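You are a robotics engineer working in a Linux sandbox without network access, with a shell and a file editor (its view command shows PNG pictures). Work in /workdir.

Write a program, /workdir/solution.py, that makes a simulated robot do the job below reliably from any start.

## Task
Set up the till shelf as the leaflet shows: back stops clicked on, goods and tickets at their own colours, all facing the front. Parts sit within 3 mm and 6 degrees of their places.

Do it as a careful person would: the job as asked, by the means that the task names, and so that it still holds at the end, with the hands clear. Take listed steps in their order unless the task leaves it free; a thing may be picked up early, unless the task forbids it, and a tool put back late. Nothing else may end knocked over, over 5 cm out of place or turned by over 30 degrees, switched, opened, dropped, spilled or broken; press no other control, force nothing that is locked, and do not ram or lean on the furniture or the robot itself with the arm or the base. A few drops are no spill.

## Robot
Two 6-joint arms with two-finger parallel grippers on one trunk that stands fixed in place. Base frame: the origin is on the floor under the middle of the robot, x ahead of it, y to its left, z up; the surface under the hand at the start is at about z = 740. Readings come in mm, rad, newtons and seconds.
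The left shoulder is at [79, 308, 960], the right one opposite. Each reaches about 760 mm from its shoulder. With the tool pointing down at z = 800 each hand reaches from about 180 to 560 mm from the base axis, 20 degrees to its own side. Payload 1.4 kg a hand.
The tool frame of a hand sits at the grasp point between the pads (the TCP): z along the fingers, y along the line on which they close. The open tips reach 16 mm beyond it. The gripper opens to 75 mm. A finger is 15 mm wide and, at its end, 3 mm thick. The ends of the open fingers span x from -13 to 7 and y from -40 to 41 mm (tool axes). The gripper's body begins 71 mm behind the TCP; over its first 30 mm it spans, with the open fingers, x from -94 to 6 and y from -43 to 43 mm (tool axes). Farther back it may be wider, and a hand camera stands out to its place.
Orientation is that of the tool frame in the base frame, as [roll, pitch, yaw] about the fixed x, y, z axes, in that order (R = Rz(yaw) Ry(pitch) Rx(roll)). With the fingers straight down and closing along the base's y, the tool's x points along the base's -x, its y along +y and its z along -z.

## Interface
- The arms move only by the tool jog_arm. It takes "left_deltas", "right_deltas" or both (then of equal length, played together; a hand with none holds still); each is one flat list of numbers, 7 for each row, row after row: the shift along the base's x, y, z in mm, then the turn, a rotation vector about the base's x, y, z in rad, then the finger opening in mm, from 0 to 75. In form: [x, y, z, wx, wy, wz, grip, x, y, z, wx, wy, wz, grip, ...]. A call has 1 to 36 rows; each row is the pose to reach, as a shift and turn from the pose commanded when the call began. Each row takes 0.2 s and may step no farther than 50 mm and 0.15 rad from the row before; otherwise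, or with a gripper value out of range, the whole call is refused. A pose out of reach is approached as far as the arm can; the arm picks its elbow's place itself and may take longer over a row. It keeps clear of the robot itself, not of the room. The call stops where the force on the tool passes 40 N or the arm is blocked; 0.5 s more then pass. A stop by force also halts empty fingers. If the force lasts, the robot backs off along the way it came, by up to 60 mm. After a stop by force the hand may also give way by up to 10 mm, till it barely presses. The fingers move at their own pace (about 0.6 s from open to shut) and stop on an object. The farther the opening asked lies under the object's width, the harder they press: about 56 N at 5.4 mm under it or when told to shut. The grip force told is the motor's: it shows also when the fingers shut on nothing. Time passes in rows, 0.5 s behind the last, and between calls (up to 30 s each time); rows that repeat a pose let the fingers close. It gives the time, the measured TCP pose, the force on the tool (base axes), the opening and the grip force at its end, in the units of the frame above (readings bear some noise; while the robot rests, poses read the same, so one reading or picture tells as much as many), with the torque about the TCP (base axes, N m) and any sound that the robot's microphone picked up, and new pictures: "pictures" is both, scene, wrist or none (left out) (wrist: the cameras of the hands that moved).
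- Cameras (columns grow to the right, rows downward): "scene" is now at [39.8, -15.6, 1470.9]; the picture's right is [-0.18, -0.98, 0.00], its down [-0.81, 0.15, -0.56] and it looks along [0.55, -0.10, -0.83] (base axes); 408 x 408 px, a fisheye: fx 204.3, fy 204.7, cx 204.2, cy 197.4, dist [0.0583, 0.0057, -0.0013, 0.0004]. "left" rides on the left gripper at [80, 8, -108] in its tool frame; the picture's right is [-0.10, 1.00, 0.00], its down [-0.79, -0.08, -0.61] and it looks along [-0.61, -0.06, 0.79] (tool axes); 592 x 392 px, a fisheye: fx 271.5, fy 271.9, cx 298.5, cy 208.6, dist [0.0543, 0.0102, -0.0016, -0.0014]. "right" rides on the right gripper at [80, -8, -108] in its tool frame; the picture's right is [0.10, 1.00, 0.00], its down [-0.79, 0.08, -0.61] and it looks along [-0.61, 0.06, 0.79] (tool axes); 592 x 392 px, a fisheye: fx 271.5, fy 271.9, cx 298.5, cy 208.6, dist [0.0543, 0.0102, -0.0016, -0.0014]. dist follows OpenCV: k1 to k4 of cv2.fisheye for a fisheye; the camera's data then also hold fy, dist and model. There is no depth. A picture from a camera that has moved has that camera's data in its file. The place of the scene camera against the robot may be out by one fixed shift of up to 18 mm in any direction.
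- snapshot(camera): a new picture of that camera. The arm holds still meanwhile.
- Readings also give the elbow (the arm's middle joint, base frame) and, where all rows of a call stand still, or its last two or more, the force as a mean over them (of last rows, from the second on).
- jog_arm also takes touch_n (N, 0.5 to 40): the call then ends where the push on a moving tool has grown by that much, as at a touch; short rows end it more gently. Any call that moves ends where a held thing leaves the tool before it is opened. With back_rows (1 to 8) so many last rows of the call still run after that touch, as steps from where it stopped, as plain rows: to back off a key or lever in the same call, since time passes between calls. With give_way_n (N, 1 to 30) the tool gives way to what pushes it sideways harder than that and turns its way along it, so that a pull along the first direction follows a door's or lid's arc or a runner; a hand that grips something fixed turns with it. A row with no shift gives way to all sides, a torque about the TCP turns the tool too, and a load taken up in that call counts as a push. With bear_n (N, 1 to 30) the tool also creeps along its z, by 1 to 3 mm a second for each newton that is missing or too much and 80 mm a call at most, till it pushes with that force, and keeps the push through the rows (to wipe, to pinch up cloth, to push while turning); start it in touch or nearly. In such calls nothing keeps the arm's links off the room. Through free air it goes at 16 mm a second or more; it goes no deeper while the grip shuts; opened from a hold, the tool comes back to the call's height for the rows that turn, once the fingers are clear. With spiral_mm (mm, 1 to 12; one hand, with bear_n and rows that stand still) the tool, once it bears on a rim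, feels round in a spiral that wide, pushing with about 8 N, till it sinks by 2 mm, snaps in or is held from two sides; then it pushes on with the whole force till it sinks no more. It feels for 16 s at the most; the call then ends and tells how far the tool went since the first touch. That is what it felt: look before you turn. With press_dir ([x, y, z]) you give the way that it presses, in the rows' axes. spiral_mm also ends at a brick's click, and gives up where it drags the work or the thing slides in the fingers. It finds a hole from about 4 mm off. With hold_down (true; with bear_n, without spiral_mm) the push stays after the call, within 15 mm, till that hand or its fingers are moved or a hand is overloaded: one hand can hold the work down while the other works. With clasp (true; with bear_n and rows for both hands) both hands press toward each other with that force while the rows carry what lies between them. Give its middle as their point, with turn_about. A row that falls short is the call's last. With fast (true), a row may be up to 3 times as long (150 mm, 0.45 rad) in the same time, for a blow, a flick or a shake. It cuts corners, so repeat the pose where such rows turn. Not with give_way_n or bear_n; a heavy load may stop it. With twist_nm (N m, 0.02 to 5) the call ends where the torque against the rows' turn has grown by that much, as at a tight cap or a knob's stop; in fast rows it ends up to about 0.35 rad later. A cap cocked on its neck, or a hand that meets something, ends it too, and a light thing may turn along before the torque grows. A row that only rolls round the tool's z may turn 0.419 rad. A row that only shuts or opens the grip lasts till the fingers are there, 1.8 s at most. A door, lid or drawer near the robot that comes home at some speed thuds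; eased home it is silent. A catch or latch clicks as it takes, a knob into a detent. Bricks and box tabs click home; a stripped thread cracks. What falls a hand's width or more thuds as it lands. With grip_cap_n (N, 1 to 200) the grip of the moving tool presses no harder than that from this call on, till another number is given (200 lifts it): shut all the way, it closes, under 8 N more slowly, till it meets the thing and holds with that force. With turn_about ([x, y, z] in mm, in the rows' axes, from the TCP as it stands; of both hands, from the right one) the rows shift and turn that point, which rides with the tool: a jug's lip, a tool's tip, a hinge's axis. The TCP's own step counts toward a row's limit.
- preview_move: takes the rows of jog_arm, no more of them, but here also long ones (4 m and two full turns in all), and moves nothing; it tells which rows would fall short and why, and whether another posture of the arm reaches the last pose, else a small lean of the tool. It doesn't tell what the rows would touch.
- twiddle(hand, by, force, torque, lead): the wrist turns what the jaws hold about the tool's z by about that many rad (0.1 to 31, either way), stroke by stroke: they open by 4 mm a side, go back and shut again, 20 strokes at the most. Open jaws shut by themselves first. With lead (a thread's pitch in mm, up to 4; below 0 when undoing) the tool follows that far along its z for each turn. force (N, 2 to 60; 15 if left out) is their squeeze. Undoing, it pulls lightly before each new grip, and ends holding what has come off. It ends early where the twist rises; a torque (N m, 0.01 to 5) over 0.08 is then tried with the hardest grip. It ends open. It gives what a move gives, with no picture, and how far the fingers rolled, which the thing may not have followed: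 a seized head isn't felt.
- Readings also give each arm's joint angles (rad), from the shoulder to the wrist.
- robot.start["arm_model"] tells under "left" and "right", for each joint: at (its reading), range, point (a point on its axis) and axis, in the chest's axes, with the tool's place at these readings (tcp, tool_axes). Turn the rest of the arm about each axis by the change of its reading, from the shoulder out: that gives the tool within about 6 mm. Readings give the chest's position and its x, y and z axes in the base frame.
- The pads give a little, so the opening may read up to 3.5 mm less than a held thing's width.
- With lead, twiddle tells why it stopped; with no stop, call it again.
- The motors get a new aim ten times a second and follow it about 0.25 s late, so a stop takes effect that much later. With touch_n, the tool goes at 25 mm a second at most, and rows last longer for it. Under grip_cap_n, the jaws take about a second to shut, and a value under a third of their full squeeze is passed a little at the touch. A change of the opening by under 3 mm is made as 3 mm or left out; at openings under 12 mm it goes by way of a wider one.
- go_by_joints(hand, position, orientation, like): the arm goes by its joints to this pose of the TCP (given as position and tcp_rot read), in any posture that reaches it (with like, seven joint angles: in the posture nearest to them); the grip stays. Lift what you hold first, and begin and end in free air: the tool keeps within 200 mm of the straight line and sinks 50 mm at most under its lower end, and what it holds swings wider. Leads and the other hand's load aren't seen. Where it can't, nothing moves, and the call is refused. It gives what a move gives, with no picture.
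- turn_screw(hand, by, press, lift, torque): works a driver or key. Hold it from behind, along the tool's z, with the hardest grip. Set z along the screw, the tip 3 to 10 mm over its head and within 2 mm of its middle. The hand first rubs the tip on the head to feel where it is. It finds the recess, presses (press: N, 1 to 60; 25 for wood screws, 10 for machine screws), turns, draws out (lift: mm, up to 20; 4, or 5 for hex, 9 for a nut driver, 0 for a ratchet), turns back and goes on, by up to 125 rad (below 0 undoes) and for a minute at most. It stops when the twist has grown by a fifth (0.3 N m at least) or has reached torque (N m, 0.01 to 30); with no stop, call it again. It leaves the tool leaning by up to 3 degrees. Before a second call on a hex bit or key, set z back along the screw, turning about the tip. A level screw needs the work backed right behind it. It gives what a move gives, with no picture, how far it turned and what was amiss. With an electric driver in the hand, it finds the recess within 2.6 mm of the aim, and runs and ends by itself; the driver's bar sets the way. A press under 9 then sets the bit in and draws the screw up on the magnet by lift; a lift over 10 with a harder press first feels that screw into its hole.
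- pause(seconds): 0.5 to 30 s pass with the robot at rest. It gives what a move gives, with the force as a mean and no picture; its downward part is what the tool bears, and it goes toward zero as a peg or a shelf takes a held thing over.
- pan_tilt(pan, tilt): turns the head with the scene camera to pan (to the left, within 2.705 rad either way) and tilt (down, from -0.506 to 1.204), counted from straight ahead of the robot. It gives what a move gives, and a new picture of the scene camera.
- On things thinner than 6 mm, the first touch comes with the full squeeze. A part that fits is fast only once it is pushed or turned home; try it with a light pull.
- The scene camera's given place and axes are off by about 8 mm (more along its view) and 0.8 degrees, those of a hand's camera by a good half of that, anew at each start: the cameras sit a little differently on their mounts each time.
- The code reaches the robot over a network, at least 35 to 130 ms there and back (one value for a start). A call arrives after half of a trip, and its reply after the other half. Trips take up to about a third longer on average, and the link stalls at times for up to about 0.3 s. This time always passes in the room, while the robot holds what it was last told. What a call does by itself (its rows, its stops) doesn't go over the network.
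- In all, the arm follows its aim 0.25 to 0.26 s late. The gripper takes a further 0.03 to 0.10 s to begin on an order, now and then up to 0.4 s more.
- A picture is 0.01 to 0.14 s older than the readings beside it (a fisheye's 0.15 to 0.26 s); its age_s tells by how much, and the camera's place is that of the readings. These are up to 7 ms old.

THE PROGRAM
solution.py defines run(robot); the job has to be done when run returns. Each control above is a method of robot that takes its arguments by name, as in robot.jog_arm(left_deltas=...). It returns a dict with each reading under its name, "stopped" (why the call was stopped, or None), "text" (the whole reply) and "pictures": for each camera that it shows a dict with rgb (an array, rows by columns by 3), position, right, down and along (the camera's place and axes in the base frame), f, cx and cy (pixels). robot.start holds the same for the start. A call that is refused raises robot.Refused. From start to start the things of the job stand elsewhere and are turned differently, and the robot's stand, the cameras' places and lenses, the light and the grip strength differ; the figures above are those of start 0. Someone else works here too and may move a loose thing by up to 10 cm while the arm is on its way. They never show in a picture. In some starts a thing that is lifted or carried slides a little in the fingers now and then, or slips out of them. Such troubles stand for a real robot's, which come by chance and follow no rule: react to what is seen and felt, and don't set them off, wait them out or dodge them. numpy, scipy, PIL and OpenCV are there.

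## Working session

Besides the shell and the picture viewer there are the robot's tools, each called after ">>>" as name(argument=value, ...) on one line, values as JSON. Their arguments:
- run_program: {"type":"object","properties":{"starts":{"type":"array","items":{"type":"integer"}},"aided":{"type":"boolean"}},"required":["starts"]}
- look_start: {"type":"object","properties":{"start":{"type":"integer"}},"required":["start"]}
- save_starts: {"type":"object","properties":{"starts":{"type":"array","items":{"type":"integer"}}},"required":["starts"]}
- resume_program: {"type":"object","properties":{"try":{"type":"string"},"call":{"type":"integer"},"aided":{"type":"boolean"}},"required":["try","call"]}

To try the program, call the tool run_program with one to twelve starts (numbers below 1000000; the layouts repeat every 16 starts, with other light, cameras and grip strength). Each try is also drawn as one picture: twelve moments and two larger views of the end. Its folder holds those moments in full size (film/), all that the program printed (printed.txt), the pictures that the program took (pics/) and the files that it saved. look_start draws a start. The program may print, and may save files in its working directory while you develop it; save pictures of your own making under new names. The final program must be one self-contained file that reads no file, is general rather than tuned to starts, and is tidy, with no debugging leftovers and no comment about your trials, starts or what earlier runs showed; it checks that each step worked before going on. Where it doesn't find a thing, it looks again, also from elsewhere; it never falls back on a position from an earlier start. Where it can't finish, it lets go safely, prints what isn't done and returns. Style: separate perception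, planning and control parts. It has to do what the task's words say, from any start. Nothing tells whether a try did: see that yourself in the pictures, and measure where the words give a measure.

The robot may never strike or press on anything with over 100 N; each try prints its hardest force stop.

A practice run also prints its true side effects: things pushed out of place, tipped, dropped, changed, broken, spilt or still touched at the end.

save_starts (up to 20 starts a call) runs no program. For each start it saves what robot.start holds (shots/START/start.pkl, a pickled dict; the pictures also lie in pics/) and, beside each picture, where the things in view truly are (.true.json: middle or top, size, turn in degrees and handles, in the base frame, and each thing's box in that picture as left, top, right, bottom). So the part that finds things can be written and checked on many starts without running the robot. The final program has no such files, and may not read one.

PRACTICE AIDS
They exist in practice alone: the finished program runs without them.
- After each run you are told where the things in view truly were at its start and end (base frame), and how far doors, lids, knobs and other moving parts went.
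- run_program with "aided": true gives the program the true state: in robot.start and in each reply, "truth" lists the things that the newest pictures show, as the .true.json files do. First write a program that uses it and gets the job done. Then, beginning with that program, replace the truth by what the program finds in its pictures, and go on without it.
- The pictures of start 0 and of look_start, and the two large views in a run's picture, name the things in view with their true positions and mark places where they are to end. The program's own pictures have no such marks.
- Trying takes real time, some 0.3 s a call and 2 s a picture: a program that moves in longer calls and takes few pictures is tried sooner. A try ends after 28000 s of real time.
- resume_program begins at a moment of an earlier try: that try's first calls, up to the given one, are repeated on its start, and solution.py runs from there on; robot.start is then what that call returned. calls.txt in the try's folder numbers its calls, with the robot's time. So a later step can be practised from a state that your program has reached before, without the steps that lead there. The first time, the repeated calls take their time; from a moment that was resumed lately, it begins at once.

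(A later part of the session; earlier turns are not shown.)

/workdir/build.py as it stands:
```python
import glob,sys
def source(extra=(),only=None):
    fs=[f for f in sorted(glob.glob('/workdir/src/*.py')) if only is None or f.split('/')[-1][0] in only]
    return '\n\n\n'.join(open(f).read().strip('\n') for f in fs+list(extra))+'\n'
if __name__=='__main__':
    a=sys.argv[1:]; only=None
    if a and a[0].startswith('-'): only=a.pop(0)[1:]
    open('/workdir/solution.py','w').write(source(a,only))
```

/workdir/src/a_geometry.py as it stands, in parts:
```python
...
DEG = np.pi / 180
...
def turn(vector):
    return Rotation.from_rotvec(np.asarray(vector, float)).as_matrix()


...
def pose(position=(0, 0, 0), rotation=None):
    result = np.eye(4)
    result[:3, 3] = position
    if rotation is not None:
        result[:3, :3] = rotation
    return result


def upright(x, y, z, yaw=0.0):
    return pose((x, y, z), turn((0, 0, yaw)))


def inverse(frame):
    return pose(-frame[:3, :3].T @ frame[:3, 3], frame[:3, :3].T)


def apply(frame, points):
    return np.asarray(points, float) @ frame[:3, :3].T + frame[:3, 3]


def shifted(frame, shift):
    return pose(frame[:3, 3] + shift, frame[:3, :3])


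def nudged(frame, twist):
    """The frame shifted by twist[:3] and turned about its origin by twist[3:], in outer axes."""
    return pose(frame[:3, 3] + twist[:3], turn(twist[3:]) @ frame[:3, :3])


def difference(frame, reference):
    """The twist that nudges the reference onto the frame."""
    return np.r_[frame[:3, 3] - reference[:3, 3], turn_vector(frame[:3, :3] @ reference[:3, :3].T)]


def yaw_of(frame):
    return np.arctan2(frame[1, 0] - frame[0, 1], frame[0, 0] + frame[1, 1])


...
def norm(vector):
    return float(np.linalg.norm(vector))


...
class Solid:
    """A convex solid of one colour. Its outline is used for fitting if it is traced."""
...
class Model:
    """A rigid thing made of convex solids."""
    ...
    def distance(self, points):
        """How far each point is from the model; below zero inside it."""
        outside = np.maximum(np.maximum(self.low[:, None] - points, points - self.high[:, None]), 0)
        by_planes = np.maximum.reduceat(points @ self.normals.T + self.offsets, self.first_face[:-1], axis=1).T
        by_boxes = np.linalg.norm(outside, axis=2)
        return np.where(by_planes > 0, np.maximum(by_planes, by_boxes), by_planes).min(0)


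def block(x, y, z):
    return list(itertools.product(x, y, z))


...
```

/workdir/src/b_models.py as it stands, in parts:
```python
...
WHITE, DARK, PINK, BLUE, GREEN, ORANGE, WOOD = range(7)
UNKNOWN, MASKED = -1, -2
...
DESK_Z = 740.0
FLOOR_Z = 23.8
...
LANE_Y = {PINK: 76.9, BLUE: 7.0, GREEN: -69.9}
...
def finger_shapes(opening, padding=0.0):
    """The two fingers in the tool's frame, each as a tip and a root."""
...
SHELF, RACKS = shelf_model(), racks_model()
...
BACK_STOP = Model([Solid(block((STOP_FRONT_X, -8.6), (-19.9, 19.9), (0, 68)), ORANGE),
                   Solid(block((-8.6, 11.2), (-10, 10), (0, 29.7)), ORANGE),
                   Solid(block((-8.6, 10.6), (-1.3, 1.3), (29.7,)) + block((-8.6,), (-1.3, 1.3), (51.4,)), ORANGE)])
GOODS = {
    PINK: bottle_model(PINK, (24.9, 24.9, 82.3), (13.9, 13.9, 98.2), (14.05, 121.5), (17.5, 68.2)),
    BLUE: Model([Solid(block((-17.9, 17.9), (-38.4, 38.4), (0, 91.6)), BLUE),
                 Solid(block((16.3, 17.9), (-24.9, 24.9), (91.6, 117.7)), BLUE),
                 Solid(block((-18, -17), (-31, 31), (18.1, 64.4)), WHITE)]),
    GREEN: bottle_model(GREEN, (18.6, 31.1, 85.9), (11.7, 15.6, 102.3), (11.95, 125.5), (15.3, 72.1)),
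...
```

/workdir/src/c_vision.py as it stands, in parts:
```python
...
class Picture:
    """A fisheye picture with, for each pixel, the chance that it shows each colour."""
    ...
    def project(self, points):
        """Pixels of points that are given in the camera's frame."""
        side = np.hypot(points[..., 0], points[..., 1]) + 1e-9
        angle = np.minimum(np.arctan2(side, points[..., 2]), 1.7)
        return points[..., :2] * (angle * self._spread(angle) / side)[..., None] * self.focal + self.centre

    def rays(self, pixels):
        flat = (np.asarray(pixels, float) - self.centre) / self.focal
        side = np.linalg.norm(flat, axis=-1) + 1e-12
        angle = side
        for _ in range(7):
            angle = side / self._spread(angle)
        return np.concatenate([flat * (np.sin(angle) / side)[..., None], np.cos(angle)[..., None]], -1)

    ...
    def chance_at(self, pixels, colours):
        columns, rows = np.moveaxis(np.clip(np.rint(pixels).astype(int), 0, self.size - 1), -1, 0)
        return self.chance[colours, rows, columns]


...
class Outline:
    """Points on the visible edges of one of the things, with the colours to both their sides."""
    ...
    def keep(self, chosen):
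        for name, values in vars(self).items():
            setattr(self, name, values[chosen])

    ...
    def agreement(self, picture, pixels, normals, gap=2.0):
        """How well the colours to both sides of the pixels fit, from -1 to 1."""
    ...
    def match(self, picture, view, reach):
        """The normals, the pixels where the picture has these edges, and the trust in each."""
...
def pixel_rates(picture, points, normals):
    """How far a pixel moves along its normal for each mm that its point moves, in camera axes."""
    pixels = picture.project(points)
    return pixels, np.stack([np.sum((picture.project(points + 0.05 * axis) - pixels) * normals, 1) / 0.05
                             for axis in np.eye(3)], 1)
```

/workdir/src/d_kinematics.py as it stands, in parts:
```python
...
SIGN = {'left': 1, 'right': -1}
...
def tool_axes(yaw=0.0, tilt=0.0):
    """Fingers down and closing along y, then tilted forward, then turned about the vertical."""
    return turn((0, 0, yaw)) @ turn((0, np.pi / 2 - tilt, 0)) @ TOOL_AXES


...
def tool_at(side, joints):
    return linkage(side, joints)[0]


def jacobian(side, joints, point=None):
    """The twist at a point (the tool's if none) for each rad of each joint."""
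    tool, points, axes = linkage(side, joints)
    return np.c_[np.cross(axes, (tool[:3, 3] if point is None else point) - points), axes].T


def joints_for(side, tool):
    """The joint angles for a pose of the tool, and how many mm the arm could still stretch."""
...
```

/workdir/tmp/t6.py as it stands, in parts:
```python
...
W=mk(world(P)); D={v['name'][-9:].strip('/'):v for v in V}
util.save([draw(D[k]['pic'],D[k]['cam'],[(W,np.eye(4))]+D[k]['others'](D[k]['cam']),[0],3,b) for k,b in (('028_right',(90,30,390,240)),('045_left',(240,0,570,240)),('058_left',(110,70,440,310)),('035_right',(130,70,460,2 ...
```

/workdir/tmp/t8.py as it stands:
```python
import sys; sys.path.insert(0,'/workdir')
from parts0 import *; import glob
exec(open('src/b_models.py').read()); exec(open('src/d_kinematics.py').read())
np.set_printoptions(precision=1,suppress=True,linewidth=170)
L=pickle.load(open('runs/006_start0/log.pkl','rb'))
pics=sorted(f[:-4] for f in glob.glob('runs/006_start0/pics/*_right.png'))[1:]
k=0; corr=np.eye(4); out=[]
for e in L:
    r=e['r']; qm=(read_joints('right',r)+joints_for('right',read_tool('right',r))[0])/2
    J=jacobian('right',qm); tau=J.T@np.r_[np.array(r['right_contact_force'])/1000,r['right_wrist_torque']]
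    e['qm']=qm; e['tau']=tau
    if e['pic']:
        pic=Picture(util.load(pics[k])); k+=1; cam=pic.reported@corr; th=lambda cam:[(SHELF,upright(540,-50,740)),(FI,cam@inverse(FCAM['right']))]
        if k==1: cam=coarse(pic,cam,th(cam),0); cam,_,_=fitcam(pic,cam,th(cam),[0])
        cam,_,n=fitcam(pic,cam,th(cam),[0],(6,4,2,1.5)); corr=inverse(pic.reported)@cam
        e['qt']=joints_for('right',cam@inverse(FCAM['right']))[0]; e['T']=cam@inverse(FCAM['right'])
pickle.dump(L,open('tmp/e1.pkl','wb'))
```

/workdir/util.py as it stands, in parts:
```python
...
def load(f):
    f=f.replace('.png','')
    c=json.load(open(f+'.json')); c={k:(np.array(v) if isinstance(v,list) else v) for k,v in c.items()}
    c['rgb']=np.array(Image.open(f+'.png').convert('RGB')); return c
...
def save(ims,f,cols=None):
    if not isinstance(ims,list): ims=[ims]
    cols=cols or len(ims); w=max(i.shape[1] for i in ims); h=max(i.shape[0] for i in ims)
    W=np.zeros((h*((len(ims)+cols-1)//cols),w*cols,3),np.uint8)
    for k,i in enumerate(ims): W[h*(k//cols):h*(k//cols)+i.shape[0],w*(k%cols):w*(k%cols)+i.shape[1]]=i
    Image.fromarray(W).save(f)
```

```bash
cd /workdir; python -c "import matplotlib; print(matplotlib.__version__)"; cat > tmp/t10.py <<'E'
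import pickle, numpy as np, cv2, sys
sys.path.insert(0,'/workdir'); import build
exec(build.source(only='abcd'))
np.set_printoptions(precision=1,suppress=True,linewidth=170)
L=pickle.load(open('runs/007_start0/log.pkl','rb')); B=np.array([0,0,-9,0,0,0])/1000
im=np.full((4*260,6*300,3),255,np.uint8)
for row,(s,w) in enumerate((('right',1),('right',2),('left',1),('left',2))):
    S=[e for e in L if e['side']==s and e['tag']==('pulse',w)]
    for j in range(6):
        ox,oy=j*300+150,row*260+130; sc=[20,80,50,55,42,50][j]
        k=140/sc
        for g in range(-80,81,10):
            if abs(g)<=sc: cv2.line(im,(int(ox+g*k),oy-125),(int(ox+g*k),oy+125),(225,225,225)); 
        for g in range(-40,41,5):
            if abs(g*k*1.5)<=125: cv2.line(im,(ox-140,int(oy-g*k*1.5)),(ox+140,int(oy-g*k*1.5)),(225,225,225) if g else (0,0,0))
        cv2.putText(im,f'{s} w{w} J{j+1}',(ox-140,oy-110),0,.5,(0,0,0))
        for e in S:
            A=(e['seq'][0]-e['m0']-B)[j]*1000; d=(e['m']-e['m0'])[j]*1000
            cv2.circle(im,(int(ox+A*k),int(oy-d*k*1.5)),2,(0,0,255),-1)
cv2.imwrite('tmp/a.png',im)
for e in L:
    if e['tag'][0]=='press':
        dq=e['seq'][-1]-e['m']; tau=jacobian('left',e['m']).T@np.r_[np.array(e['F'])/1000,np.array(e['T'])/1000*1000]; tau=jacobian('left',e['m'])[:3].T@np.array(e['F'])/1000+jacobian('left',e['m'])[3:].T@e['T']
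        print(e['tag'],tool_at('left',e['m'])[:3,3],'dq',dq*1000,'F',e['F'],e['T'],'tau',np.round(tau*10))
E
python tmp/t10.py
```

```text
('press', 5, 790) [330.4 430.1 791.4] dq [ -0.3  -3.4  11.6 -15.6   0.9  -0.8] F [1.5, 0.2, 0.6] [-0.05, 0.09, 0.01] tau [-1. -3. -6. -2. -1. -0.]
('press', 5, 780) [335.7 433.1 788.1] dq [ -1.4  18.4  16.  -13.7   0.6  -0.3] F [0.5, -0.1, 1.9] [-0.04, 0.05, 0.02] tau [-1. -6. -4. -0. -1. -0.]
('press', 5, 770) [334.5 432.5 776.5] dq [-1.9 16.5 10.2 -9.1  1.7 -1.3] F [0.5, 0.3, 0.8] [-0.04, 0.07, -0.01] tau [ 0. -3. -3. -0.  0.  0.]
('press', 5, 760) [334.8 432.3 767.5] dq [ -0.8  20.6   9.3 -11.3   1.7  -1.2] F [-0.4, 0.7, 1.3] [-0.03, 0.04, -0.01] tau [ 2. -3. -1.  1.  1.  0.]
('press', 5, 750) [333.7 432.3 756.9] dq [-2.3 21.1  5.5 -9.9  1.7 -1.7] F [0.5, 0.6, 1.2] [0.01, 0.06, -0.02] tau [ 1. -4. -4. -1.  1.  0.]
('press', 5, 740) [334.5 432.6 755.8] dq [ -1.4  47.9  10.3 -39.    0.6  -1.7] F [-0.3, 0.4, 9.4] [-0.07, 0.11, 0.01] tau [  2. -25. -12.   3.   1.   0.]
('press', 5, 730) [334.5 432.7 754.7] dq [ -1.9  76.1  12.8 -69.6   0.6  -2.2] F [-3.3, 0.3, 17.9] [-0.07, 0.1, 0.01] tau [  5. -44. -13.  11.   3.   0.]
('press', 5, 720) [334.6 432.8 754. ] dq [  -2.2  101.2   22.5 -111.5    0.9   -2.1] F [-3.4, -0.5, 26.9] [-0.09, 0.18, -0.03] tau [  3. -68. -24.  15.   2.   1.]
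('press', 5, 710) [332.9 432.  750.5] dq [  -1.7  117.2   30.3 -151.8    0.    -1.6] F [-3.0, -1.8, 33.3] [-0.13, 0.22, 0.0] tau [ -1. -84. -30.  19.   0.  -0.]
('press', 5, 700) [332.8 432.1 749.1] dq [  -2.4  139.6   39.6 -194.1    0.7   -2.9] F [-4.0, -1.3, 38.9] [-0.14, 0.29, 0.0] tau [  2. -98. -33.  24.   2.   0.]
('press', 5, 720) [335.  433.1 753.6] dq [  -2.4   88.    42.3 -133.7    0.7   -2.3] F [-0.7, -0.6, 27.4] [-0.07, 0.26, 0.0] tau [ -1. -74. -33.  11.   1.  -0.]
('press', 5, 740) [335.  432.4 755.3] dq [  0.3  31.8  34.3 -66.4  -0.8  -0.1] F [1.2, 1.3, 14.8] [-0.06, 0.16, 0.0] tau [  2. -44. -27.   1.   2.   0.]
('press', 5, 760) [335.  432.3 757.4] dq [  0.1 -13.6  10.4  15.5   0.2  -0.2] F [2.8, 2.1, 1.4] [0.03, 0.07, -0.01] tau [  2. -10. -16.  -8.   2.   1.]
('press', 5, 790) [325.8 427.4 782.5] dq [  2.  -15.8 -16.6  19.   -0.4   1.5] F [-0.1, 0.7, -1.4] [0.03, -0.03, -0.01] tau [ 2.  3.  1. -1.  1.  0.]
('press', 5, 830) [328.7 429.5 822.8] dq [ -0.1 -18.5  -8.5  17.7  -1.4   2.4] F [-0.2, -0.8, -1.7] [0.0, -0.03, -0.01] tau [-2.  5.  5.  1. -1. -0.]
('press', 40, 790) [423.6 430.2 795.1] dq [ -3.2  10.1  10.3 -11.7  15.4  -7.4] F [0.6, -0.2, 2.2] [-0.01, 0.04, -0.06] tau [-2. -8. -8. -3. -1.  0.]
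('press', 40, 780) [425.3 431.3 787.4] dq [ -4.5  15.   13.6 -13.9  15.9  -8.1] F [-0.3, 0.9, 1.6] [-0.04, 0.04, -0.06] tau [ 3. -5. -4. -2.  1.  1.]
('press', 40, 770) [424.3 431.1 776.9] dq [ -4.8  16.4  11.5 -16.8  16.1  -8.2] F [0.8, 0.5, 0.5] [-0.02, 0.05, -0.07] tau [ 0. -3. -5. -2. -0.  1.]
('press', 40, 760) [423.7 430.7 766.5] dq [ -4.3  17.5   7.7 -14.6  15.4  -7.5] F [0.4, 0.9, 1.8] [-0.05, 0.01, -0.06] tau [ 2. -8. -7. -3.  0.  0.]
('press', 40, 750) [424.8 431.1 763.8] dq [ -4.9  44.7  10.1 -40.7  17.5  -8.6] F [-0.9, -1.2, 3.5] [-0.03, 0.05, 0.01] tau [ -3. -10.  -3.  -1.  -1.  -1.]
('press', 40, 740) [424.6 431.  762.7] dq [ -5.3  82.3   8.6 -76.8  18.4  -9.6] F [-3.6, -1.6, 9.3] [-0.05, 0.1, -0.08] tau [ -2. -25.  -5.  -2.  -1.   0.]
('press', 40, 730) [424.7 431.6 761.6] dq [  -6.8  119.3    5.2 -108.5   18.7  -10. ] F [-12.0, -2.5, 23.1] [-0.13, 0.25, -0.04] tau [  6. -58.  -1.  -0.   2.   1.]
('press', 40, 720) [424.5 431.7 763.2] dq [  -6.9  169.1    2.  -156.    18.2   -9.3] F [-4.9, -1.9, 8.5] [0.0, 0.1, 0.04] tau [ -0. -20.   3.   1.   0.  -0.]
('press', 40, 710) [424.6 431.6 762.3] dq [  -6.7  208.6   -4.6 -188.4   18.    -9.2] F [-6.3, -2.3, 14.4] [-0.06, 0.18, -0.03] tau [ -0. -38.  -4.  -2.  -0.   0.]
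('press', 40, 700) [424.6 431.8 761.1] dq [  -7.1  247.   -11.9 -219.5   18.3   -9.5] F [-15.3, -5.6, 27.4] [-0.13, 0.29, -0.03] tau [ -1. -65.   7.   3.  -1.  -0.]
('press', 40, 720) [424.9 431.1 763.4] dq [  -5.3  169.2    1.8 -154.9   18.4   -9.6] F [-7.2, -2.4, 9.7] [-0.04, 0.02, 0.0] tau [  1. -20.   9.   4.  -0.  -0.]
('press', 40, 740) [421.4 429.8 770.3] dq [  -5.   120.1   10.2 -130.6   17.2   -7.3] F [0.4, 0.2, -2.8] [0.03, -0.03, 0.01] tau [0. 9. 5. 2. 0. 0.]
('press', 40, 760) [419.9 429.2 789.8] dq [  -4.8  115.3   17.2 -136.4   17.4   -7.5] F [-0.4, 0.1, -1.1] [0.02, -0.04, -0.01] tau [1. 4. 4. 2. 0. 0.]
('press', 40, 790) [422.4 431.  819.6] dq [  -6.9   95.1   37.1 -128.6   17.5   -7.6] F [0.0, -0.6, -2.5] [0.04, -0.04, 0.03] tau [-2.  9.  8.  3. -1. -0.]
('press', 40, 830) [424.9 431.9 864.7] dq [  -6.5   82.6   67.5 -138.    16.3   -6.3] F [0.9, 0.1, -0.8] [0.03, -0.04, 0.01] tau [-1.  2. -1. -1. -0. -0.]Traceback (most recent call last):
  File "<string>", line 1, in <module>
    import matplotlib; print(matplotlib.__version__)
    ^^^^^^^^^^^^^^^^^
ModuleNotFoundError: No module named 'matplotlib'
```

View /workdir/tmp/a.png

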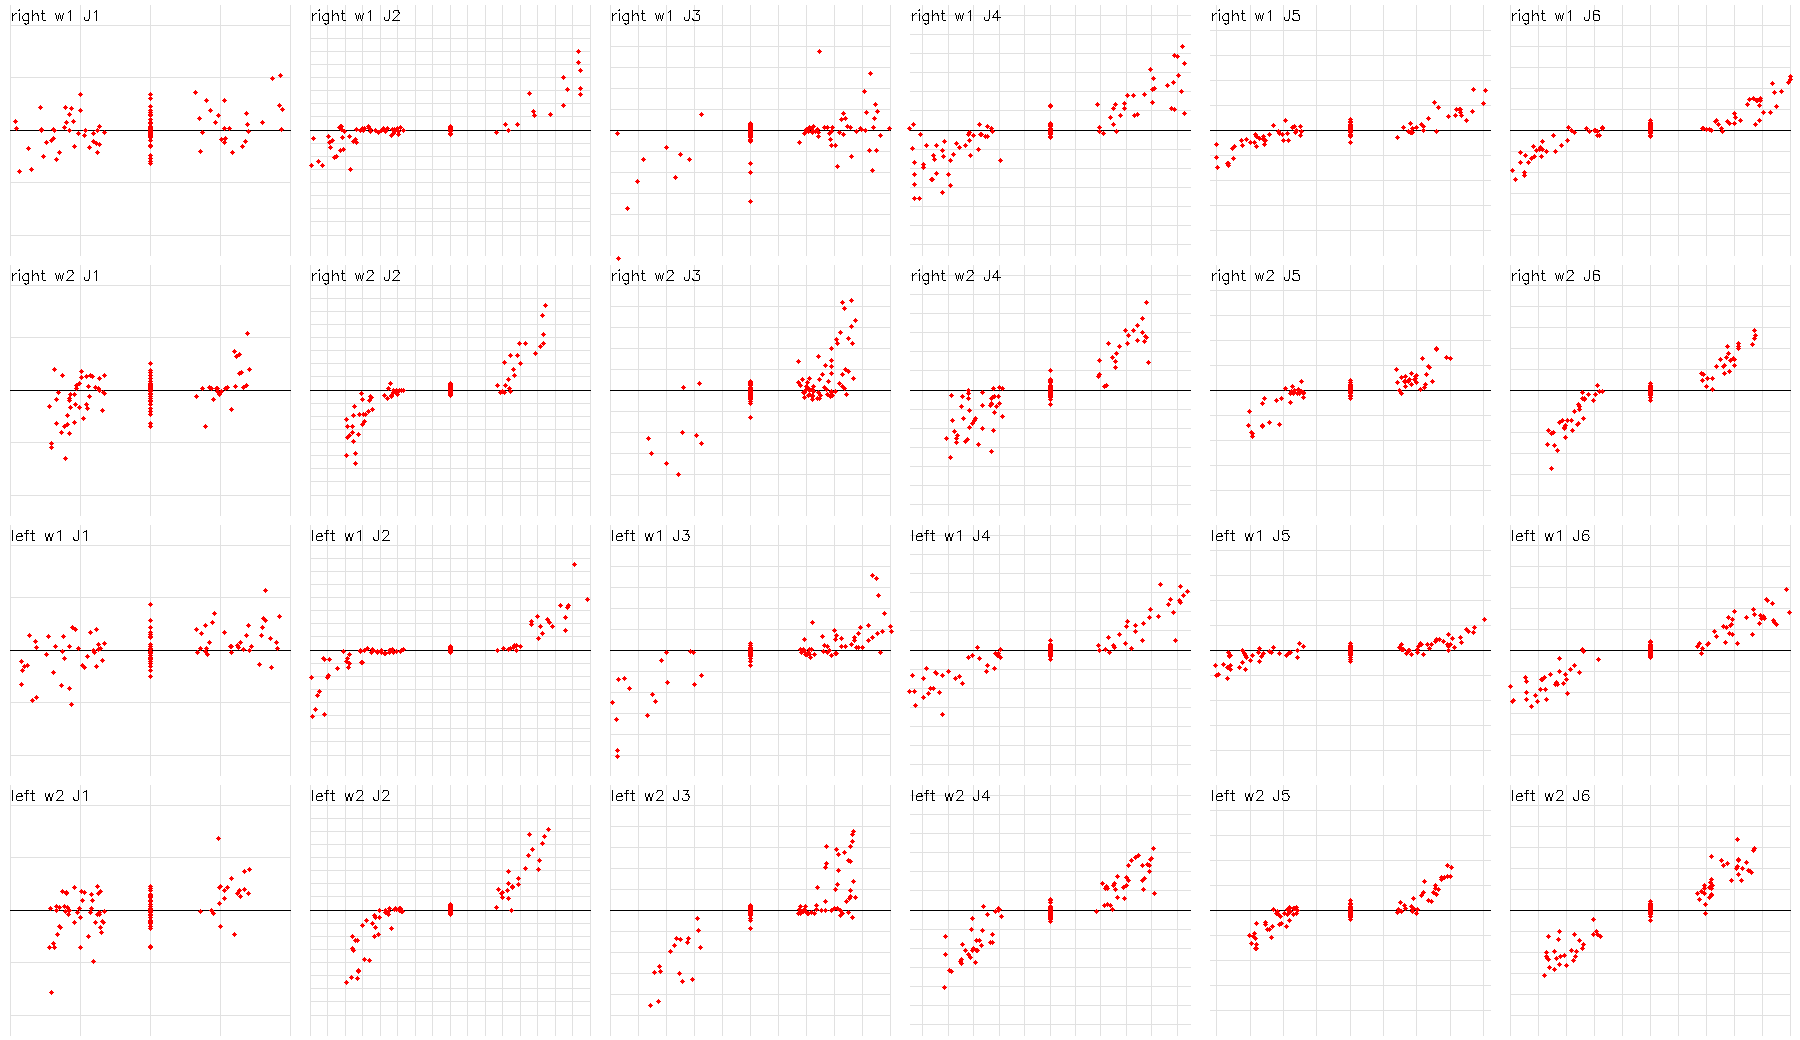

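```bash
cd /workdir; for r in 006 007; do stat -c '%w | %y %n' runs/${r}_start0 runs/${r}_start0/* | cut -c12-19,38-57,74-; done; stat -c '%y %n' solution.py tmp/t8.py exp1.py exp2.py tmp/t10.py; nproc; free -g | head -2
```

```text
01:43:01 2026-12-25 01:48:39 runs/006_start0
01:48:39 1970-01-01 00:00:00 runs/006_start0/calls.txt
01:48:39 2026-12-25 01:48:39 runs/006_start0/film
01:48:39 1970-01-01 00:00:00 runs/006_start0/film.png
01:48:23 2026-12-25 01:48:23 runs/006_start0/log.pkl
01:43:01 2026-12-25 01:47:28 runs/006_start0/pics
01:43:01 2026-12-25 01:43:03 runs/006_start0/printed.txt
01:43:01 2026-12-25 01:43:01 runs/006_start0/solution.py
01:51:34 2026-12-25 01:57:18 runs/007_start0
01:57:18 1970-01-01 00:00:00 runs/007_start0/calls.txt
01:57:18 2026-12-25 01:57:18 runs/007_start0/film
01:57:18 1970-01-01 00:00:00 runs/007_start0/film.png
01:56:58 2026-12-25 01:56:58 runs/007_start0/log.pkl
01:51:35 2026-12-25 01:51:35 runs/007_start0/pics
01:51:35 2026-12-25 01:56:50 runs/007_start0/printed.txt
01:51:34 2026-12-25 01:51:34 runs/007_start0/solution.py
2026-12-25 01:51:00.383316060 +0000 solution.py
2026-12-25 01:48:59.872107874 +0000 tmp/t8.py
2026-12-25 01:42:22.757866336 +0000 exp1.py
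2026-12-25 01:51:00.360993611 +0000 exp2.py
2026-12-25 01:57:37.061010343 +0000 tmp/t10.py
2
               total        used        free      shared  buff/cache   available
Mem:               3           0           3           0           0           3
```

```bash
cd /workdir
cat > tmp/t11.py <<'E'
import pickle, numpy as np, cv2, sys
sys.path.insert(0,'/workdir'); import build
exec(build.source(only='abcd'))
from scipy.optimize import least_squares
np.set_printoptions(precision=1,suppress=True,linewidth=170)
L=pickle.load(open('runs/007_start0/log.pkl','rb'))
home={'right':pose((470,-60,930),tool_axes(10*DEG,28*DEG)),'left':pose((430,330,900),tool_axes(0,5*DEG))}
for e in L[:2]: print(e['side'],'arrival',(e['m0']-joints_for(e['side'],home[e['side']])[0])*1000,'moved',(e['m']-e['m0'])*1000)
for s in home:
  for w in (1,2):
    S=[e for e in L if e['side']==s and e['tag']==('pulse',w)]
    A=np.array([e['seq'][0]-e['m0'] for e in S])*1000; D=np.array([e['m']-e['m0'] for e in S])*1000
    print(s,w,'drift',(S[-1]['m']-S[0]['m'])*1000)
    for j in range(6):
        f=lambda p,a:p[2]*(np.maximum(a-p[0],0)+np.minimum(a-p[1],0))
        W=[8,33,21,23,17,21][j]
        r=least_squares(lambda p:f(p,A[:,j])-D[:,j],[W,-W,.5]); mv=f(r.x,A[:,j])!=0
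        X=np.c_[A[mv],np.ones(mv.sum())]; X[:,j]=0; c=np.linalg.lstsq(X,-r.fun[mv],rcond=None)[0]
        print('   J%d +%.0f %.0f g=%.2f rms moving %.1f still %.1f'%(j+1,*r.x,r.fun[mv].std(),r.fun[~mv].std()),'cross x100',c[:6]*100,'left %.1f'%(X@c+r.fun[mv]).std())
E
python tmp/t11.py; cat runs/006_start0/printed.txt | head; grep -o "stopped.*" runs/004_start0/printed.txt | head -3
```

```text
right arrival [ 10.3 -11.2  23.1  34.2  41.5 -30.7] moved [ -2.4  -1.7  -2.8 -22.7 -12.1  12.5]
left arrival [ -7.  -10.7  27.3  10.9   6.7  35.3] moved [ -1.6   0.   -7.8   0.9   0.  -13.9]
right 1 drift [  12.2   40.1 -130.1   15.5  -15.8   28.6]
   J1 +12 -12 g=0.30 rms moving 1.7 still 1.5 cross x100 [ 0.  -2.8 -0.4 -0.1 -1.4  0.7] left 1.4
   J2 +28 -52 g=0.42 rms moving 4.8 still 0.7 cross x100 [ 6.3  0.   1.1 -1.2  1.2 -1.8] left 4.7
   J3 +40 -24 g=0.50 rms moving 7.2 still 3.9 cross x100 [21.4 11.9 -0.   4.7 -1.8 -0.4] left 5.9
   J4 +12 -22 g=0.33 rms moving 4.4 still 2.2 cross x100 [ 2.1 -1.9  1.8  0.  -5.4  0.5] left 4.1
   J5 +19 -20 g=0.28 rms moving 1.4 still 0.9 cross x100 [-2.9 -0.1 -1.  -0.7  0.   0.9] left 1.3
   J6 +24 -26 g=0.41 rms moving 1.8 still 0.9 cross x100 [ 2.3 -1.   1.2  1.4 -0.2  0. ] left 1.7
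right 2 drift [-39.6 -80.  100.2  10.    2.4 -46.8]
   J1 +10 -9 g=0.60 rms moving 1.9 still 1.1 cross x100 [ 0.  -0.2 -4.4 -0.6  1.3  0.8] left 1.7
   J2 +29 -39 g=0.96 rms moving 5.1 still 1.1 cross x100 [ -8.7  -0.    3.   -1.3 -11.   -2.5] left 4.6
   J3 +15 -20 g=0.75 rms moving 5.9 still 1.8 cross x100 [ 2.5  4.8 -0.   2.4  5.9  4.8] left 5.4
   J4 +5 -14 g=0.45 rms moving 4.3 still 1.5 cross x100 [ 1.9 -2.7  0.9  0.  -3.8 -0. ] left 4.1
   J5 +15 -15 g=0.49 rms moving 1.8 still 0.9 cross x100 [-2.2 -0.   1.8  0.8  0.  -1.9] left 1.7
   J6 +17 -18 g=0.68 rms moving 2.1 still 0.8 cross x100 [ 2.3 -0.8 -2.8  1.3  1.8  0. ] left 2.0
left 1 drift [  8.9  19.8 -65.6  -5.5 -23.  -18.8]
   J1 +2 -6 g=0.11 rms moving 1.7 still 1.4 cross x100 [ 0.  -0.2 -0.6  0.8  1.2  0.7] left 1.6
   J2 +35 -49 g=0.53 rms moving 4.8 still 0.6 cross x100 [-12.2  -0.    4.    1.2  -3.1   2.3] left 4.5
   J3 +20 -20 g=0.40 rms moving 4.7 still 1.4 cross x100 [ 2.1 -0.1  0.   6.7 -3.3 -2. ] left 4.1
   J4 +17 -19 g=0.35 rms moving 3.0 still 0.9 cross x100 [-7.1  1.   1.1 -0.   1.5  1.4] left 2.9
   J5 +20 -23 g=0.22 rms moving 1.2 still 0.7 cross x100 [-0.6  0.3 -0.2  0.3  0.   0.3] left 1.1
   J6 +13 -12 g=0.31 rms moving 2.2 still 0.8 cross x100 [-0.2  0.6 -0.8  2.4  1.4  0. ] left 2.1
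left 2 drift [  9.6  25.3  -5.3 -30.5  -2.2  -4. ]
   J1 +8 -11 g=0.55 rms moving 2.0 still 1.4 cross x100 [ 0.  -0.1  1.4  1.2 -1.8  1.3] left 1.9
   J2 +25 -35 g=0.92 rms moving 5.0 still 1.2 cross x100 [-6.  -0.   6.  -3.7  8.4 -1.9] left 4.6
   J3 +12 -14 g=0.56 rms moving 5.5 still 0.9 cross x100 [24.6 -2.7  0.   2.3 -0.5 -2.1] left 5.0
   J4 +16 -14 g=0.53 rms moving 3.4 still 1.3 cross x100 [-6.7  3.  -0.4 -0.   2.3  2.3] left 3.0
   J5 +18 -18 g=0.57 rms moving 1.4 still 0.8 cross x100 [-2.6 -1.  -2.3 -0.   0.  -1.3] left 1.2
   J6 +7 -6 g=0.41 rms moving 2.6 still 0.8 cross x100 [9.1 1.2 0.5 0.7 1.4 0. ] left 2.5
.719, 1.712, 0.319]
right_elbow: [192.0, -214.9, 1186.0]
chest position: [-0.0, 0.1, 959.9]
chest axes: [[1.0, 0.0001, 0.0], [-0.0001, 1.0, -0.0001], [0.0, 0.0001, 1.0]]
head pan, tilt: [-0.18, 0.974]
stopped in row 5 (right hand): the force on the tool passed its limit at 54 N (the readings are from after the stop) (hand on the robot's body); the commanded pose is now the measured one
```

```bash
cd /workdir
cat > src/c_vision2.py <<'E'
# How far the place of a thing may be off: x, y, z, roll, pitch, yaw.
SPREAD_GUESSED = np.array([8, 8, 0.05, 0.01 * DEG, 0.01 * DEG, 20 * DEG])
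SPREAD_STANDING = np.array([2.5, 2.5, 0.05, 0.01 * DEG, 0.01 * DEG, 4 * DEG])
SPREAD_SLOTTED = np.array([0.5, 0.5, 0.2, 0.6 * DEG, 0.3 * DEG, 0.4 * DEG])
SPREAD_FRESH = np.array([1.5, 1.5, 1.5, 2 * DEG, 2 * DEG, 2.5 * DEG])
DESK_AREA = np.array([[240.0, -620.0], [800.0, 800.0]])
SUPPORT_NEEDED, POINTS_NEEDED = 0.4, 22


class Thing:
    """A model at a place. A thing that is fixed has no spread."""

    def __init__(self, name, model, place, spread=None):
        self.name, self.model, self.place, self.spread = name, model, place, spread


def grid(*axes):
    return np.stack(np.meshgrid(*axes, indexing='ij'), -1).reshape(-1, len(axes))


class View:
    """Fits a camera and things to one picture. Riders are things that move with the camera."""

    def __init__(self, picture, camera, doubt, things, riders=()):
        self.picture, self.camera, self.riders = picture, camera, list(riders)
        self.things = list(things) + self.riders
        self.expected, self.doubt, self.doubt_left = camera, doubt, doubt
        self.support, self.count = {}, {}

    def outline(self, thing, spacing=3.5):
        scene = [(other.model, other.place) for other in self.things]
        return Outline(self.picture, self.camera, scene, self.things.index(thing), spacing)

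    def coloured_outline(self, thing, spacing):
        outline = self.outline(thing, spacing)
        outline.keep(outline.before != outline.behind)
        return outline

    def traced(self):
        return [thing for thing in self.things if len(thing.model.edges)]

    def shows(self, thing):
        return self.count.get(thing, 0) >= POINTS_NEEDED and self.support[thing] >= SUPPORT_NEEDED

    def lacks(self, thing):
        return self.count.get(thing, 0) >= POINTS_NEEDED and self.support[thing] < SUPPORT_NEEDED

    def move_camera(self, camera):
        for rider in self.riders:
            rider.place = camera @ inverse(self.camera) @ rider.place
        self.camera = camera

    def steer(self, reach):
        """Turns the camera by the shift of the picture, up to reach pixels, that fits best."""
        steps = np.arange(-reach, reach + 1, 3.0)
        shifts, scores, seen = grid(steps, steps), 0, [np.empty((0, 2))]
        for thing in self.traced():
            if thing not in self.riders:
                outline = self.coloured_outline(thing, 7)
                pixels, normals = outline.seen(self.picture, inverse(self.camera) @ thing.place)
                scores = scores + outline.agreement(self.picture, pixels + shifts[:, None], normals, 3.5).sum(1)
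                seen.append(pixels)
        pixels = np.vstack(seen)
        if len(pixels) > 10:
            shift = shifts[np.argmax(scores * (1 - 0.15 * np.sum(shifts ** 2, 1) / reach ** 2))]
            correction = Rotation.align_vectors(self.picture.rays(pixels), self.picture.rays(pixels + shift))[0]
            self.move_camera(self.camera @ pose(rotation=correction.as_matrix()))

    def try_places(self, thing, places, shifts):
        """Puts the thing at the best of these places, each with each shift, and gives the score."""
        best, best_place = -np.inf, thing.place
        to_camera = inverse(self.camera)
        pixel = norm(apply(places[0], thing.model.centre) - self.camera[:3, 3]) / self.picture.focal[0]
        for thing.place in places:
            outline = self.coloured_outline(thing, 2 if pixel > 2 else 4)
            _, normals = outline.seen(self.picture, to_camera @ thing.place)
            pixels = self.picture.project(apply(to_camera, apply(thing.place, outline.points) + shifts[:, None]))
            scores = outline.agreement(self.picture, pixels, normals, 1.5 if pixel > 2 else 2.5).sum(1)
            scores = scores / (len(normals) + 12)
            if scores.max() > best:
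                best, best_place = scores.max(), shifted(thing.place, shifts[scores.argmax()])
        thing.place = best_place
        return best

    def try_standing(self, thing, spot, radius, yaws):
        steps = np.linspace(-radius, radius, 11)
        return self.try_places(thing, [upright(*spot, DESK_Z, yaw) for yaw in yaws], grid(steps, steps, [0]))

    def likely_spots(self, thing, count=4):
        """Free spots on the desk where the picture has the thing's colour."""
        spots = grid(*(np.arange(low, high, 8.0) for low, high in DESK_AREA.T))
        for other in self.things:
            if other is not thing and other not in self.riders:
                inside = apply(inverse(other.place), np.c_[spots, np.full(len(spots), DESK_Z + 10)])
                near = np.flatnonzero(np.linalg.norm(inside - other.model.centre, axis=1) < other.model.radius + 20)
                spots = np.delete(spots, near[other.model.distance(inside[near]) < 14], 0)
        half = thing.model.high[0] - thing.model.low[0]
        core = grid([-0.2 * half[0], 0.2 * half[0]], [-0.22 * half[1], 0.22 * half[1]],
                    np.linspace(0.1, 0.92, 5) * half[2])
        pixels = self.picture.project(apply(inverse(self.camera), np.c_[spots, np.full(len(spots), DESK_Z)][:, None]
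                                            + core))
        inside = self.picture.shows(pixels, 0)
        own, white = ((self.picture.chance_at(pixels, colour) * inside).mean(1)
                      for colour in (thing.model.colours[0], WHITE))
        scores = own + 0.7 * np.minimum(white, own) * (WHITE in thing.model.colours)
        found = []
        while len(found) < count and scores.max() > 0.25:
            found.append(spots[scores.argmax()])
            scores[np.linalg.norm(spots - found[-1], axis=1) < 35] = 0
        return found

    def find_standing(self, thing, yaws, near=None):
        """Searches the desk, or its part near a point, for a thing, and gives the score."""
        best, best_place = 0.0, thing.place
        for spot in self.likely_spots(thing):
            if near is None or norm(spot - near[:2]) < 160:
                score = self.try_standing(thing, spot, 20, yaws)
                if score > best:
                    best, best_place = score, thing.place
        thing.place = best_place
        return best

    def refine(self, reaches):
        """Fits the camera and all places at once. What the picture does not bear out stays where it was."""
        frame = lambda thing: self.camera if thing in self.riders else np.eye(4)
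        before = {thing: inverse(frame(thing)) @ thing.place for thing in self.traced()}
        for index, reach in enumerate(reaches):
            if index in (0, len(reaches) // 2):
                outlines = {thing: self.outline(thing) for thing in before}
                outlines = {thing: outline for thing, outline in outlines.items() if len(outline.points) > 3}
            matches = {thing: outline.match(self.picture, inverse(self.camera) @ thing.place, reach)
                       for thing, outline in outlines.items()}
            for _ in range(2):
                misses = self._step(outlines, matches, {thing: frame(thing) @ before[thing] for thing in before},
                                    max(0.5, reach / 3))
        self.support, self.count = {}, {}
        for thing, outline in outlines.items():
            coloured = (outline.before != outline.behind) & outline.clean
            self.count[thing] = int(coloured.sum())
            self.support[thing] = float(np.sum((np.abs(misses[thing]) < 1) * np.minimum(2 * matches[thing][2], 1)
                                               * coloured) / max(coloured.sum(), 1))
            if not self.shows(thing):
                thing.place = frame(thing) @ before[thing]

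    def _step(self, outlines, matches, priors, softness):
        free = [thing for thing in outlines if thing.spread is not None]
        columns = {thing: np.arange(6) + 6 * (i + 1) for i, thing in enumerate(free)}
        normal, pull, misses = np.zeros((6 * len(free) + 6,) * 2), np.zeros(6 * len(free) + 6), {}
        normal[:6, :6] = np.linalg.inv(self.doubt)
        pull[:6] = normal[:6, :6] @ difference(self.expected, self.camera)
        for thing in free:
            normal[columns[thing], columns[thing]] = thing.spread ** -2
            pull[columns[thing]] = difference(priors[thing], thing.place) / thing.spread ** 2
        for thing, outline in outlines.items():
            normals, found, trust = matches[thing]
            points = apply(thing.place, outline.points)
            pixels, rates = pixel_rates(self.picture, apply(inverse(self.camera), points), normals)
            rates = rates @ self.camera[:3, :3].T
            misses[thing] = np.sum((found - pixels) * normals, 1)
            weights = trust / (1 + (misses[thing] / softness) ** 2) / (1 + outline.crowd / 15) / softness
            slopes = -np.c_[rates, np.cross(points - self.camera[:3, 3], rates)] * (thing not in self.riders)
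            used = np.arange(6)
            if thing in columns:
                slopes = np.c_[slopes, rates, np.cross(points - thing.place[:3, 3], rates)]
                used = np.r_[used, columns[thing]]
            normal[np.ix_(used, used)] += slopes.T @ (slopes * weights[:, None])
            pull[used] += slopes.T @ (weights * misses[thing])
        covariance = np.linalg.inv(normal)
        change = covariance @ pull
        for thing in free:
            thing.place = nudged(thing.place, change[columns[thing]])
        self.move_camera(nudged(self.camera, change[:6]))
        self.doubt_left = covariance[:6, :6]
        return misses


def find_shelf(picture):
    """The rough place of the shelf, by its three stripes, and how well they fit."""
    points = np.vstack([grid(np.linspace(-62, 62, 5), [y - 16, y + 16], [FLOOR_Z]) for y in LANE_Y.values()])
    colours = np.repeat(list(LANE_Y), 10)
    spots = grid(*(np.arange(low, high, 8.0) for low, high in DESK_AREA.T), [DESK_Z])
    best, best_place = 0.0, None
    for yaw in np.arange(-40, 41, 10) * DEG:
        seen = apply(inverse(picture.reported), spots[:, None] + points @ turn((0, 0, yaw)).T)
        scores = picture.chance_at(picture.project(seen), colours).mean(1)
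        if scores.max() > best:
            best, best_place = scores.max(), upright(*spots[scores > scores.max() - 0.04].mean(0), yaw)
    return best_place, best


def nominal_mount(side):
    """The hand camera's pose in the tool's frame, and its doubt."""
    sign = 1 if side == 'left' else -1
    u, _, v = np.linalg.svd(np.c_[[-0.10 * sign, 1, 0], [-0.79, -0.08 * sign, -0.61], [-0.61, -0.06 * sign, 0.79]])
    doubt = np.eye(6) * (0.45 * DEG) ** 2
    doubt[:3, :3] = u @ v @ np.diag([3.0, 3.0, 7.0]) ** 2 @ (u @ v).T
    return pose((80, 8 * sign, -108), u @ v), doubt


def measure_mount(picture, side, opening):
    """The hand camera's true pose in the tool's frame, from the outlines of the fingers."""
    fingers = Thing('fingers', Model([Solid(shape, DARK) for shape in finger_shapes(opening)]), pose())
    body = Thing('hand', Model([Solid(block((-94, 12), (-75, 75), (-110, -50)), MASKED, traced=False)]), pose())
    view = View(picture, *nominal_mount(side), [fingers, body])
    view.refine((22, 16, 12, 8))
    view.refine((6, 4, 3, 2, 1.5, 1.5))
    return view.camera, view.shows(fingers)
E
cat > dev.py <<'E'
import os; os.environ.setdefault('OMP_NUM_THREADS','1'); os.environ.setdefault('OPENBLAS_NUM_THREADS','1')
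import sys,pickle,json,time,glob; sys.path.insert(0,'/workdir')
import build,util
exec(compile(build.source(),'SRC','exec'))
np.set_printoptions(precision=1,suppress=True,linewidth=170)
def draw(view,sc=2,box=None,flip=True,things=None):
    pic=view.picture; im=cv2.resize(pic.rgb,None,fx=sc,fy=sc,interpolation=cv2.INTER_CUBIC)
    for t in things or view.traced():
        o=view.outline(t,1.5 if sc>2 else 2.5); px,_=o.seen(pic,inverse(view.camera)@t.place)
        for q,cr in zip(px,o.before==o.behind):
            cv2.circle(im,tuple(np.rint(((q+.5)*sc-.5)*16).astype(int)),8,(0,255,255) if cr else (255,0,0) if view.lacks(t) else (255,255,0),-1,cv2.LINE_AA,4)
    if box: im=im[box[1]*sc:box[3]*sc,box[0]*sc:box[2]*sc]
    return im[::-1,::-1].copy() if flip else im
E
cat > tmp/t12.py <<'E'
import sys; sys.path.insert(0,'/workdir')
from dev import *
_,FC=pickle.load(open('tmp/fing.pkl','rb'))
for s in range(1,16):
    for side in SIGN:
        t=time.time(); pic=Picture(util.load(f'shots/{s}/pics/000_{side}')); m,ok=measure_mount(pic,side,75); d=difference(m,FC[(s,side)])
        print(s,side[0],ok,'%.1f %.2f'%(norm(d[:3]),norm(d[3:])/DEG),end=' | ')
print('\n',time.time()-t)
NM={'back stop':BACK_STOP,'bubble mix bottle':GOODS[PINK],'hand gel bottle':GOODS[GREEN],'cotton bud box':GOODS[BLUE]}
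ims=[]
for s in range(16):
    t=time.time(); pic=Picture(util.load(f'shots/{s}/pics/000_scene')); T=json.load(open(f'shots/{s}/pics/000_scene.true.json'))['things']
    pl,sc=find_shelf(pic); tr=[x for x in T if x['name']=='till shelf'][0]['centre']
    sh=Thing('shelf',SHELF,pl,np.array([30,30,.05,1e-4,1e-4,.2])); v=View(pic,pic.reported,np.diag([1,1,12,.6*DEG,.6*DEG,.3*DEG])**2,[sh]); v.refine((4,3,2,2,1.5,1.5))
    off=sh.place[:2,3]-[tr[0]+6,tr[1]]; print(s,'shelf %.2f'%sc,off,'%.1f'%(yaw_of(sh.place)/DEG),'sup %.2f %d'%(v.support[sh],v.count[sh]),'dz %.1f'%(v.camera[2,3]-pic.reported[2,3]),end=' ')
    sh.spread=None; v.things.append(Thing('racks',RACKS,sh.place)); L=[]
    for n,m in NM.items():
        for k in range(3 if n=='back stop' else 2):
            th=Thing(n,m,upright(0,0,0),SPREAD_GUESSED); v.things.append(th); th.sc=v.find_standing(th,np.array([-30,0,30])*DEG)
            if th.sc<.15: v.things.remove(th)
            else: L.append(th)
    for th in L: th.sc=v.try_standing(th,th.place[:2,3],8,np.arange(-45,46,15)*DEG)
    v.refine((2.5,2,1.5,1.5)); print('%.1fs'%(time.time()-t))
    for th in L:
        c=min([x for x in T if x['name']==th.name],key=lambda x:norm(x['centre'][:2]+off-th.place[:2,3]),default=None)
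        if c: print('   %s %.2f/%.2f/%d'%(th.name[:3],th.sc,v.support.get(th,0),v.count.get(th,0)),np.rint(np.r_[th.place[:2,3]-off-c['centre'][:2],yaw_of(th.place)/DEG-90-c['yaw']]).astype(int),end='')
    print(); ims.append(draw(v,3,(50,90,350,290),False))
util.save([ims[i] for i in (0,3,5,9)],'tmp/a.png',2)
E
python tmp/t12.py
```

```text
1 l False 0.3 0.06 | 1 r True 0.2 0.10 | 2 l True 0.2 0.11 | 2 r True 0.3 0.11 | 3 l True 0.1 0.05 | 3 r True 0.1 0.09 | 4 l True 0.2 0.06 | 4 r True 0.1 0.05 | 5 l True 0.2 0.06 | 5 r True 0.3 0.17 | 6 l True 0.4 0.24 | 6 r True 0.1 0.04 | 7 l False 0.4 0.07 | 7 r True 0.2 0.12 | 8 l True 0.2 0.12 | 8 r True 0.2 0.09 | 9 l True 0.1 0.09 | 9 r True 0.1 0.08 | 10 l True 0.1 0.07 | 10 r True 0.4 0.21 | 11 l True 0.3 0.04 | 11 r True 0.3 0.08 | 12 l True 0.1 0.07 | 12 r True 0.1 0.03 | 13 l True 0.4 0.07 | 13 r True 0.0 0.05 | 14 l True 0.1 0.06 | 14 r True 0.1 0.03 | 15 l True 0.1 0.05 | 15 r True 0.3 0.14 | 
 0.07363295555114746
0 shelf 1.00 [-8.5  5.1] -0.7 sup 0.74 124 dz -1.0 1.0s
   bac 0.58/1.00/9 [3 1 5]   bac 0.52/1.00/8 [ 3 -3  7]   bac 0.59/1.00/10 [ 3 -1  6]   bub 0.20/0.00/0 [-21   5 -18]   bub 0.17/0.00/0 [-13  -3 -33]   han 0.26/0.51/8 [ -5  10 -11]   han 0.18/0.00/0 [288  72  46]   cot 0.49/0.69/33 [-6  5 -1]   cot 0.22/0.23/29 [137  39  10]
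1 shelf 1.00 [7.1 5.5] -0.4 sup 0.70 121 dz -9.6 1.0s
   bac 0.57/1.00/7 [ 3  4 15]   bac 0.57/1.00/10 [2 3 0]   bac 0.46/0.50/4 [ 8 11 45]   bub 0.20/0.00/0 [-3  3 11]   han 0.10/0.00/0 [ 25 -32 -21]   han 0.25/0.99/7 [-1 -3  9]   cot 0.35/0.53/19 [ 3  0 -1]   cot 0.30/0.17/12 [ 51 -23 -31]Traceback (most recent call last):
  File "/workdir/tmp/t12.py", line 13, in <module>
    pl,sc=find_shelf(pic); tr=[x for x in T if x['name']=='till shelf'][0]['centre']
                              ~~~~~~~~~~~~~~~~~~~~~~~~~~~~~~~~~~~~~~~~~^^^
IndexError: list index out of range
```

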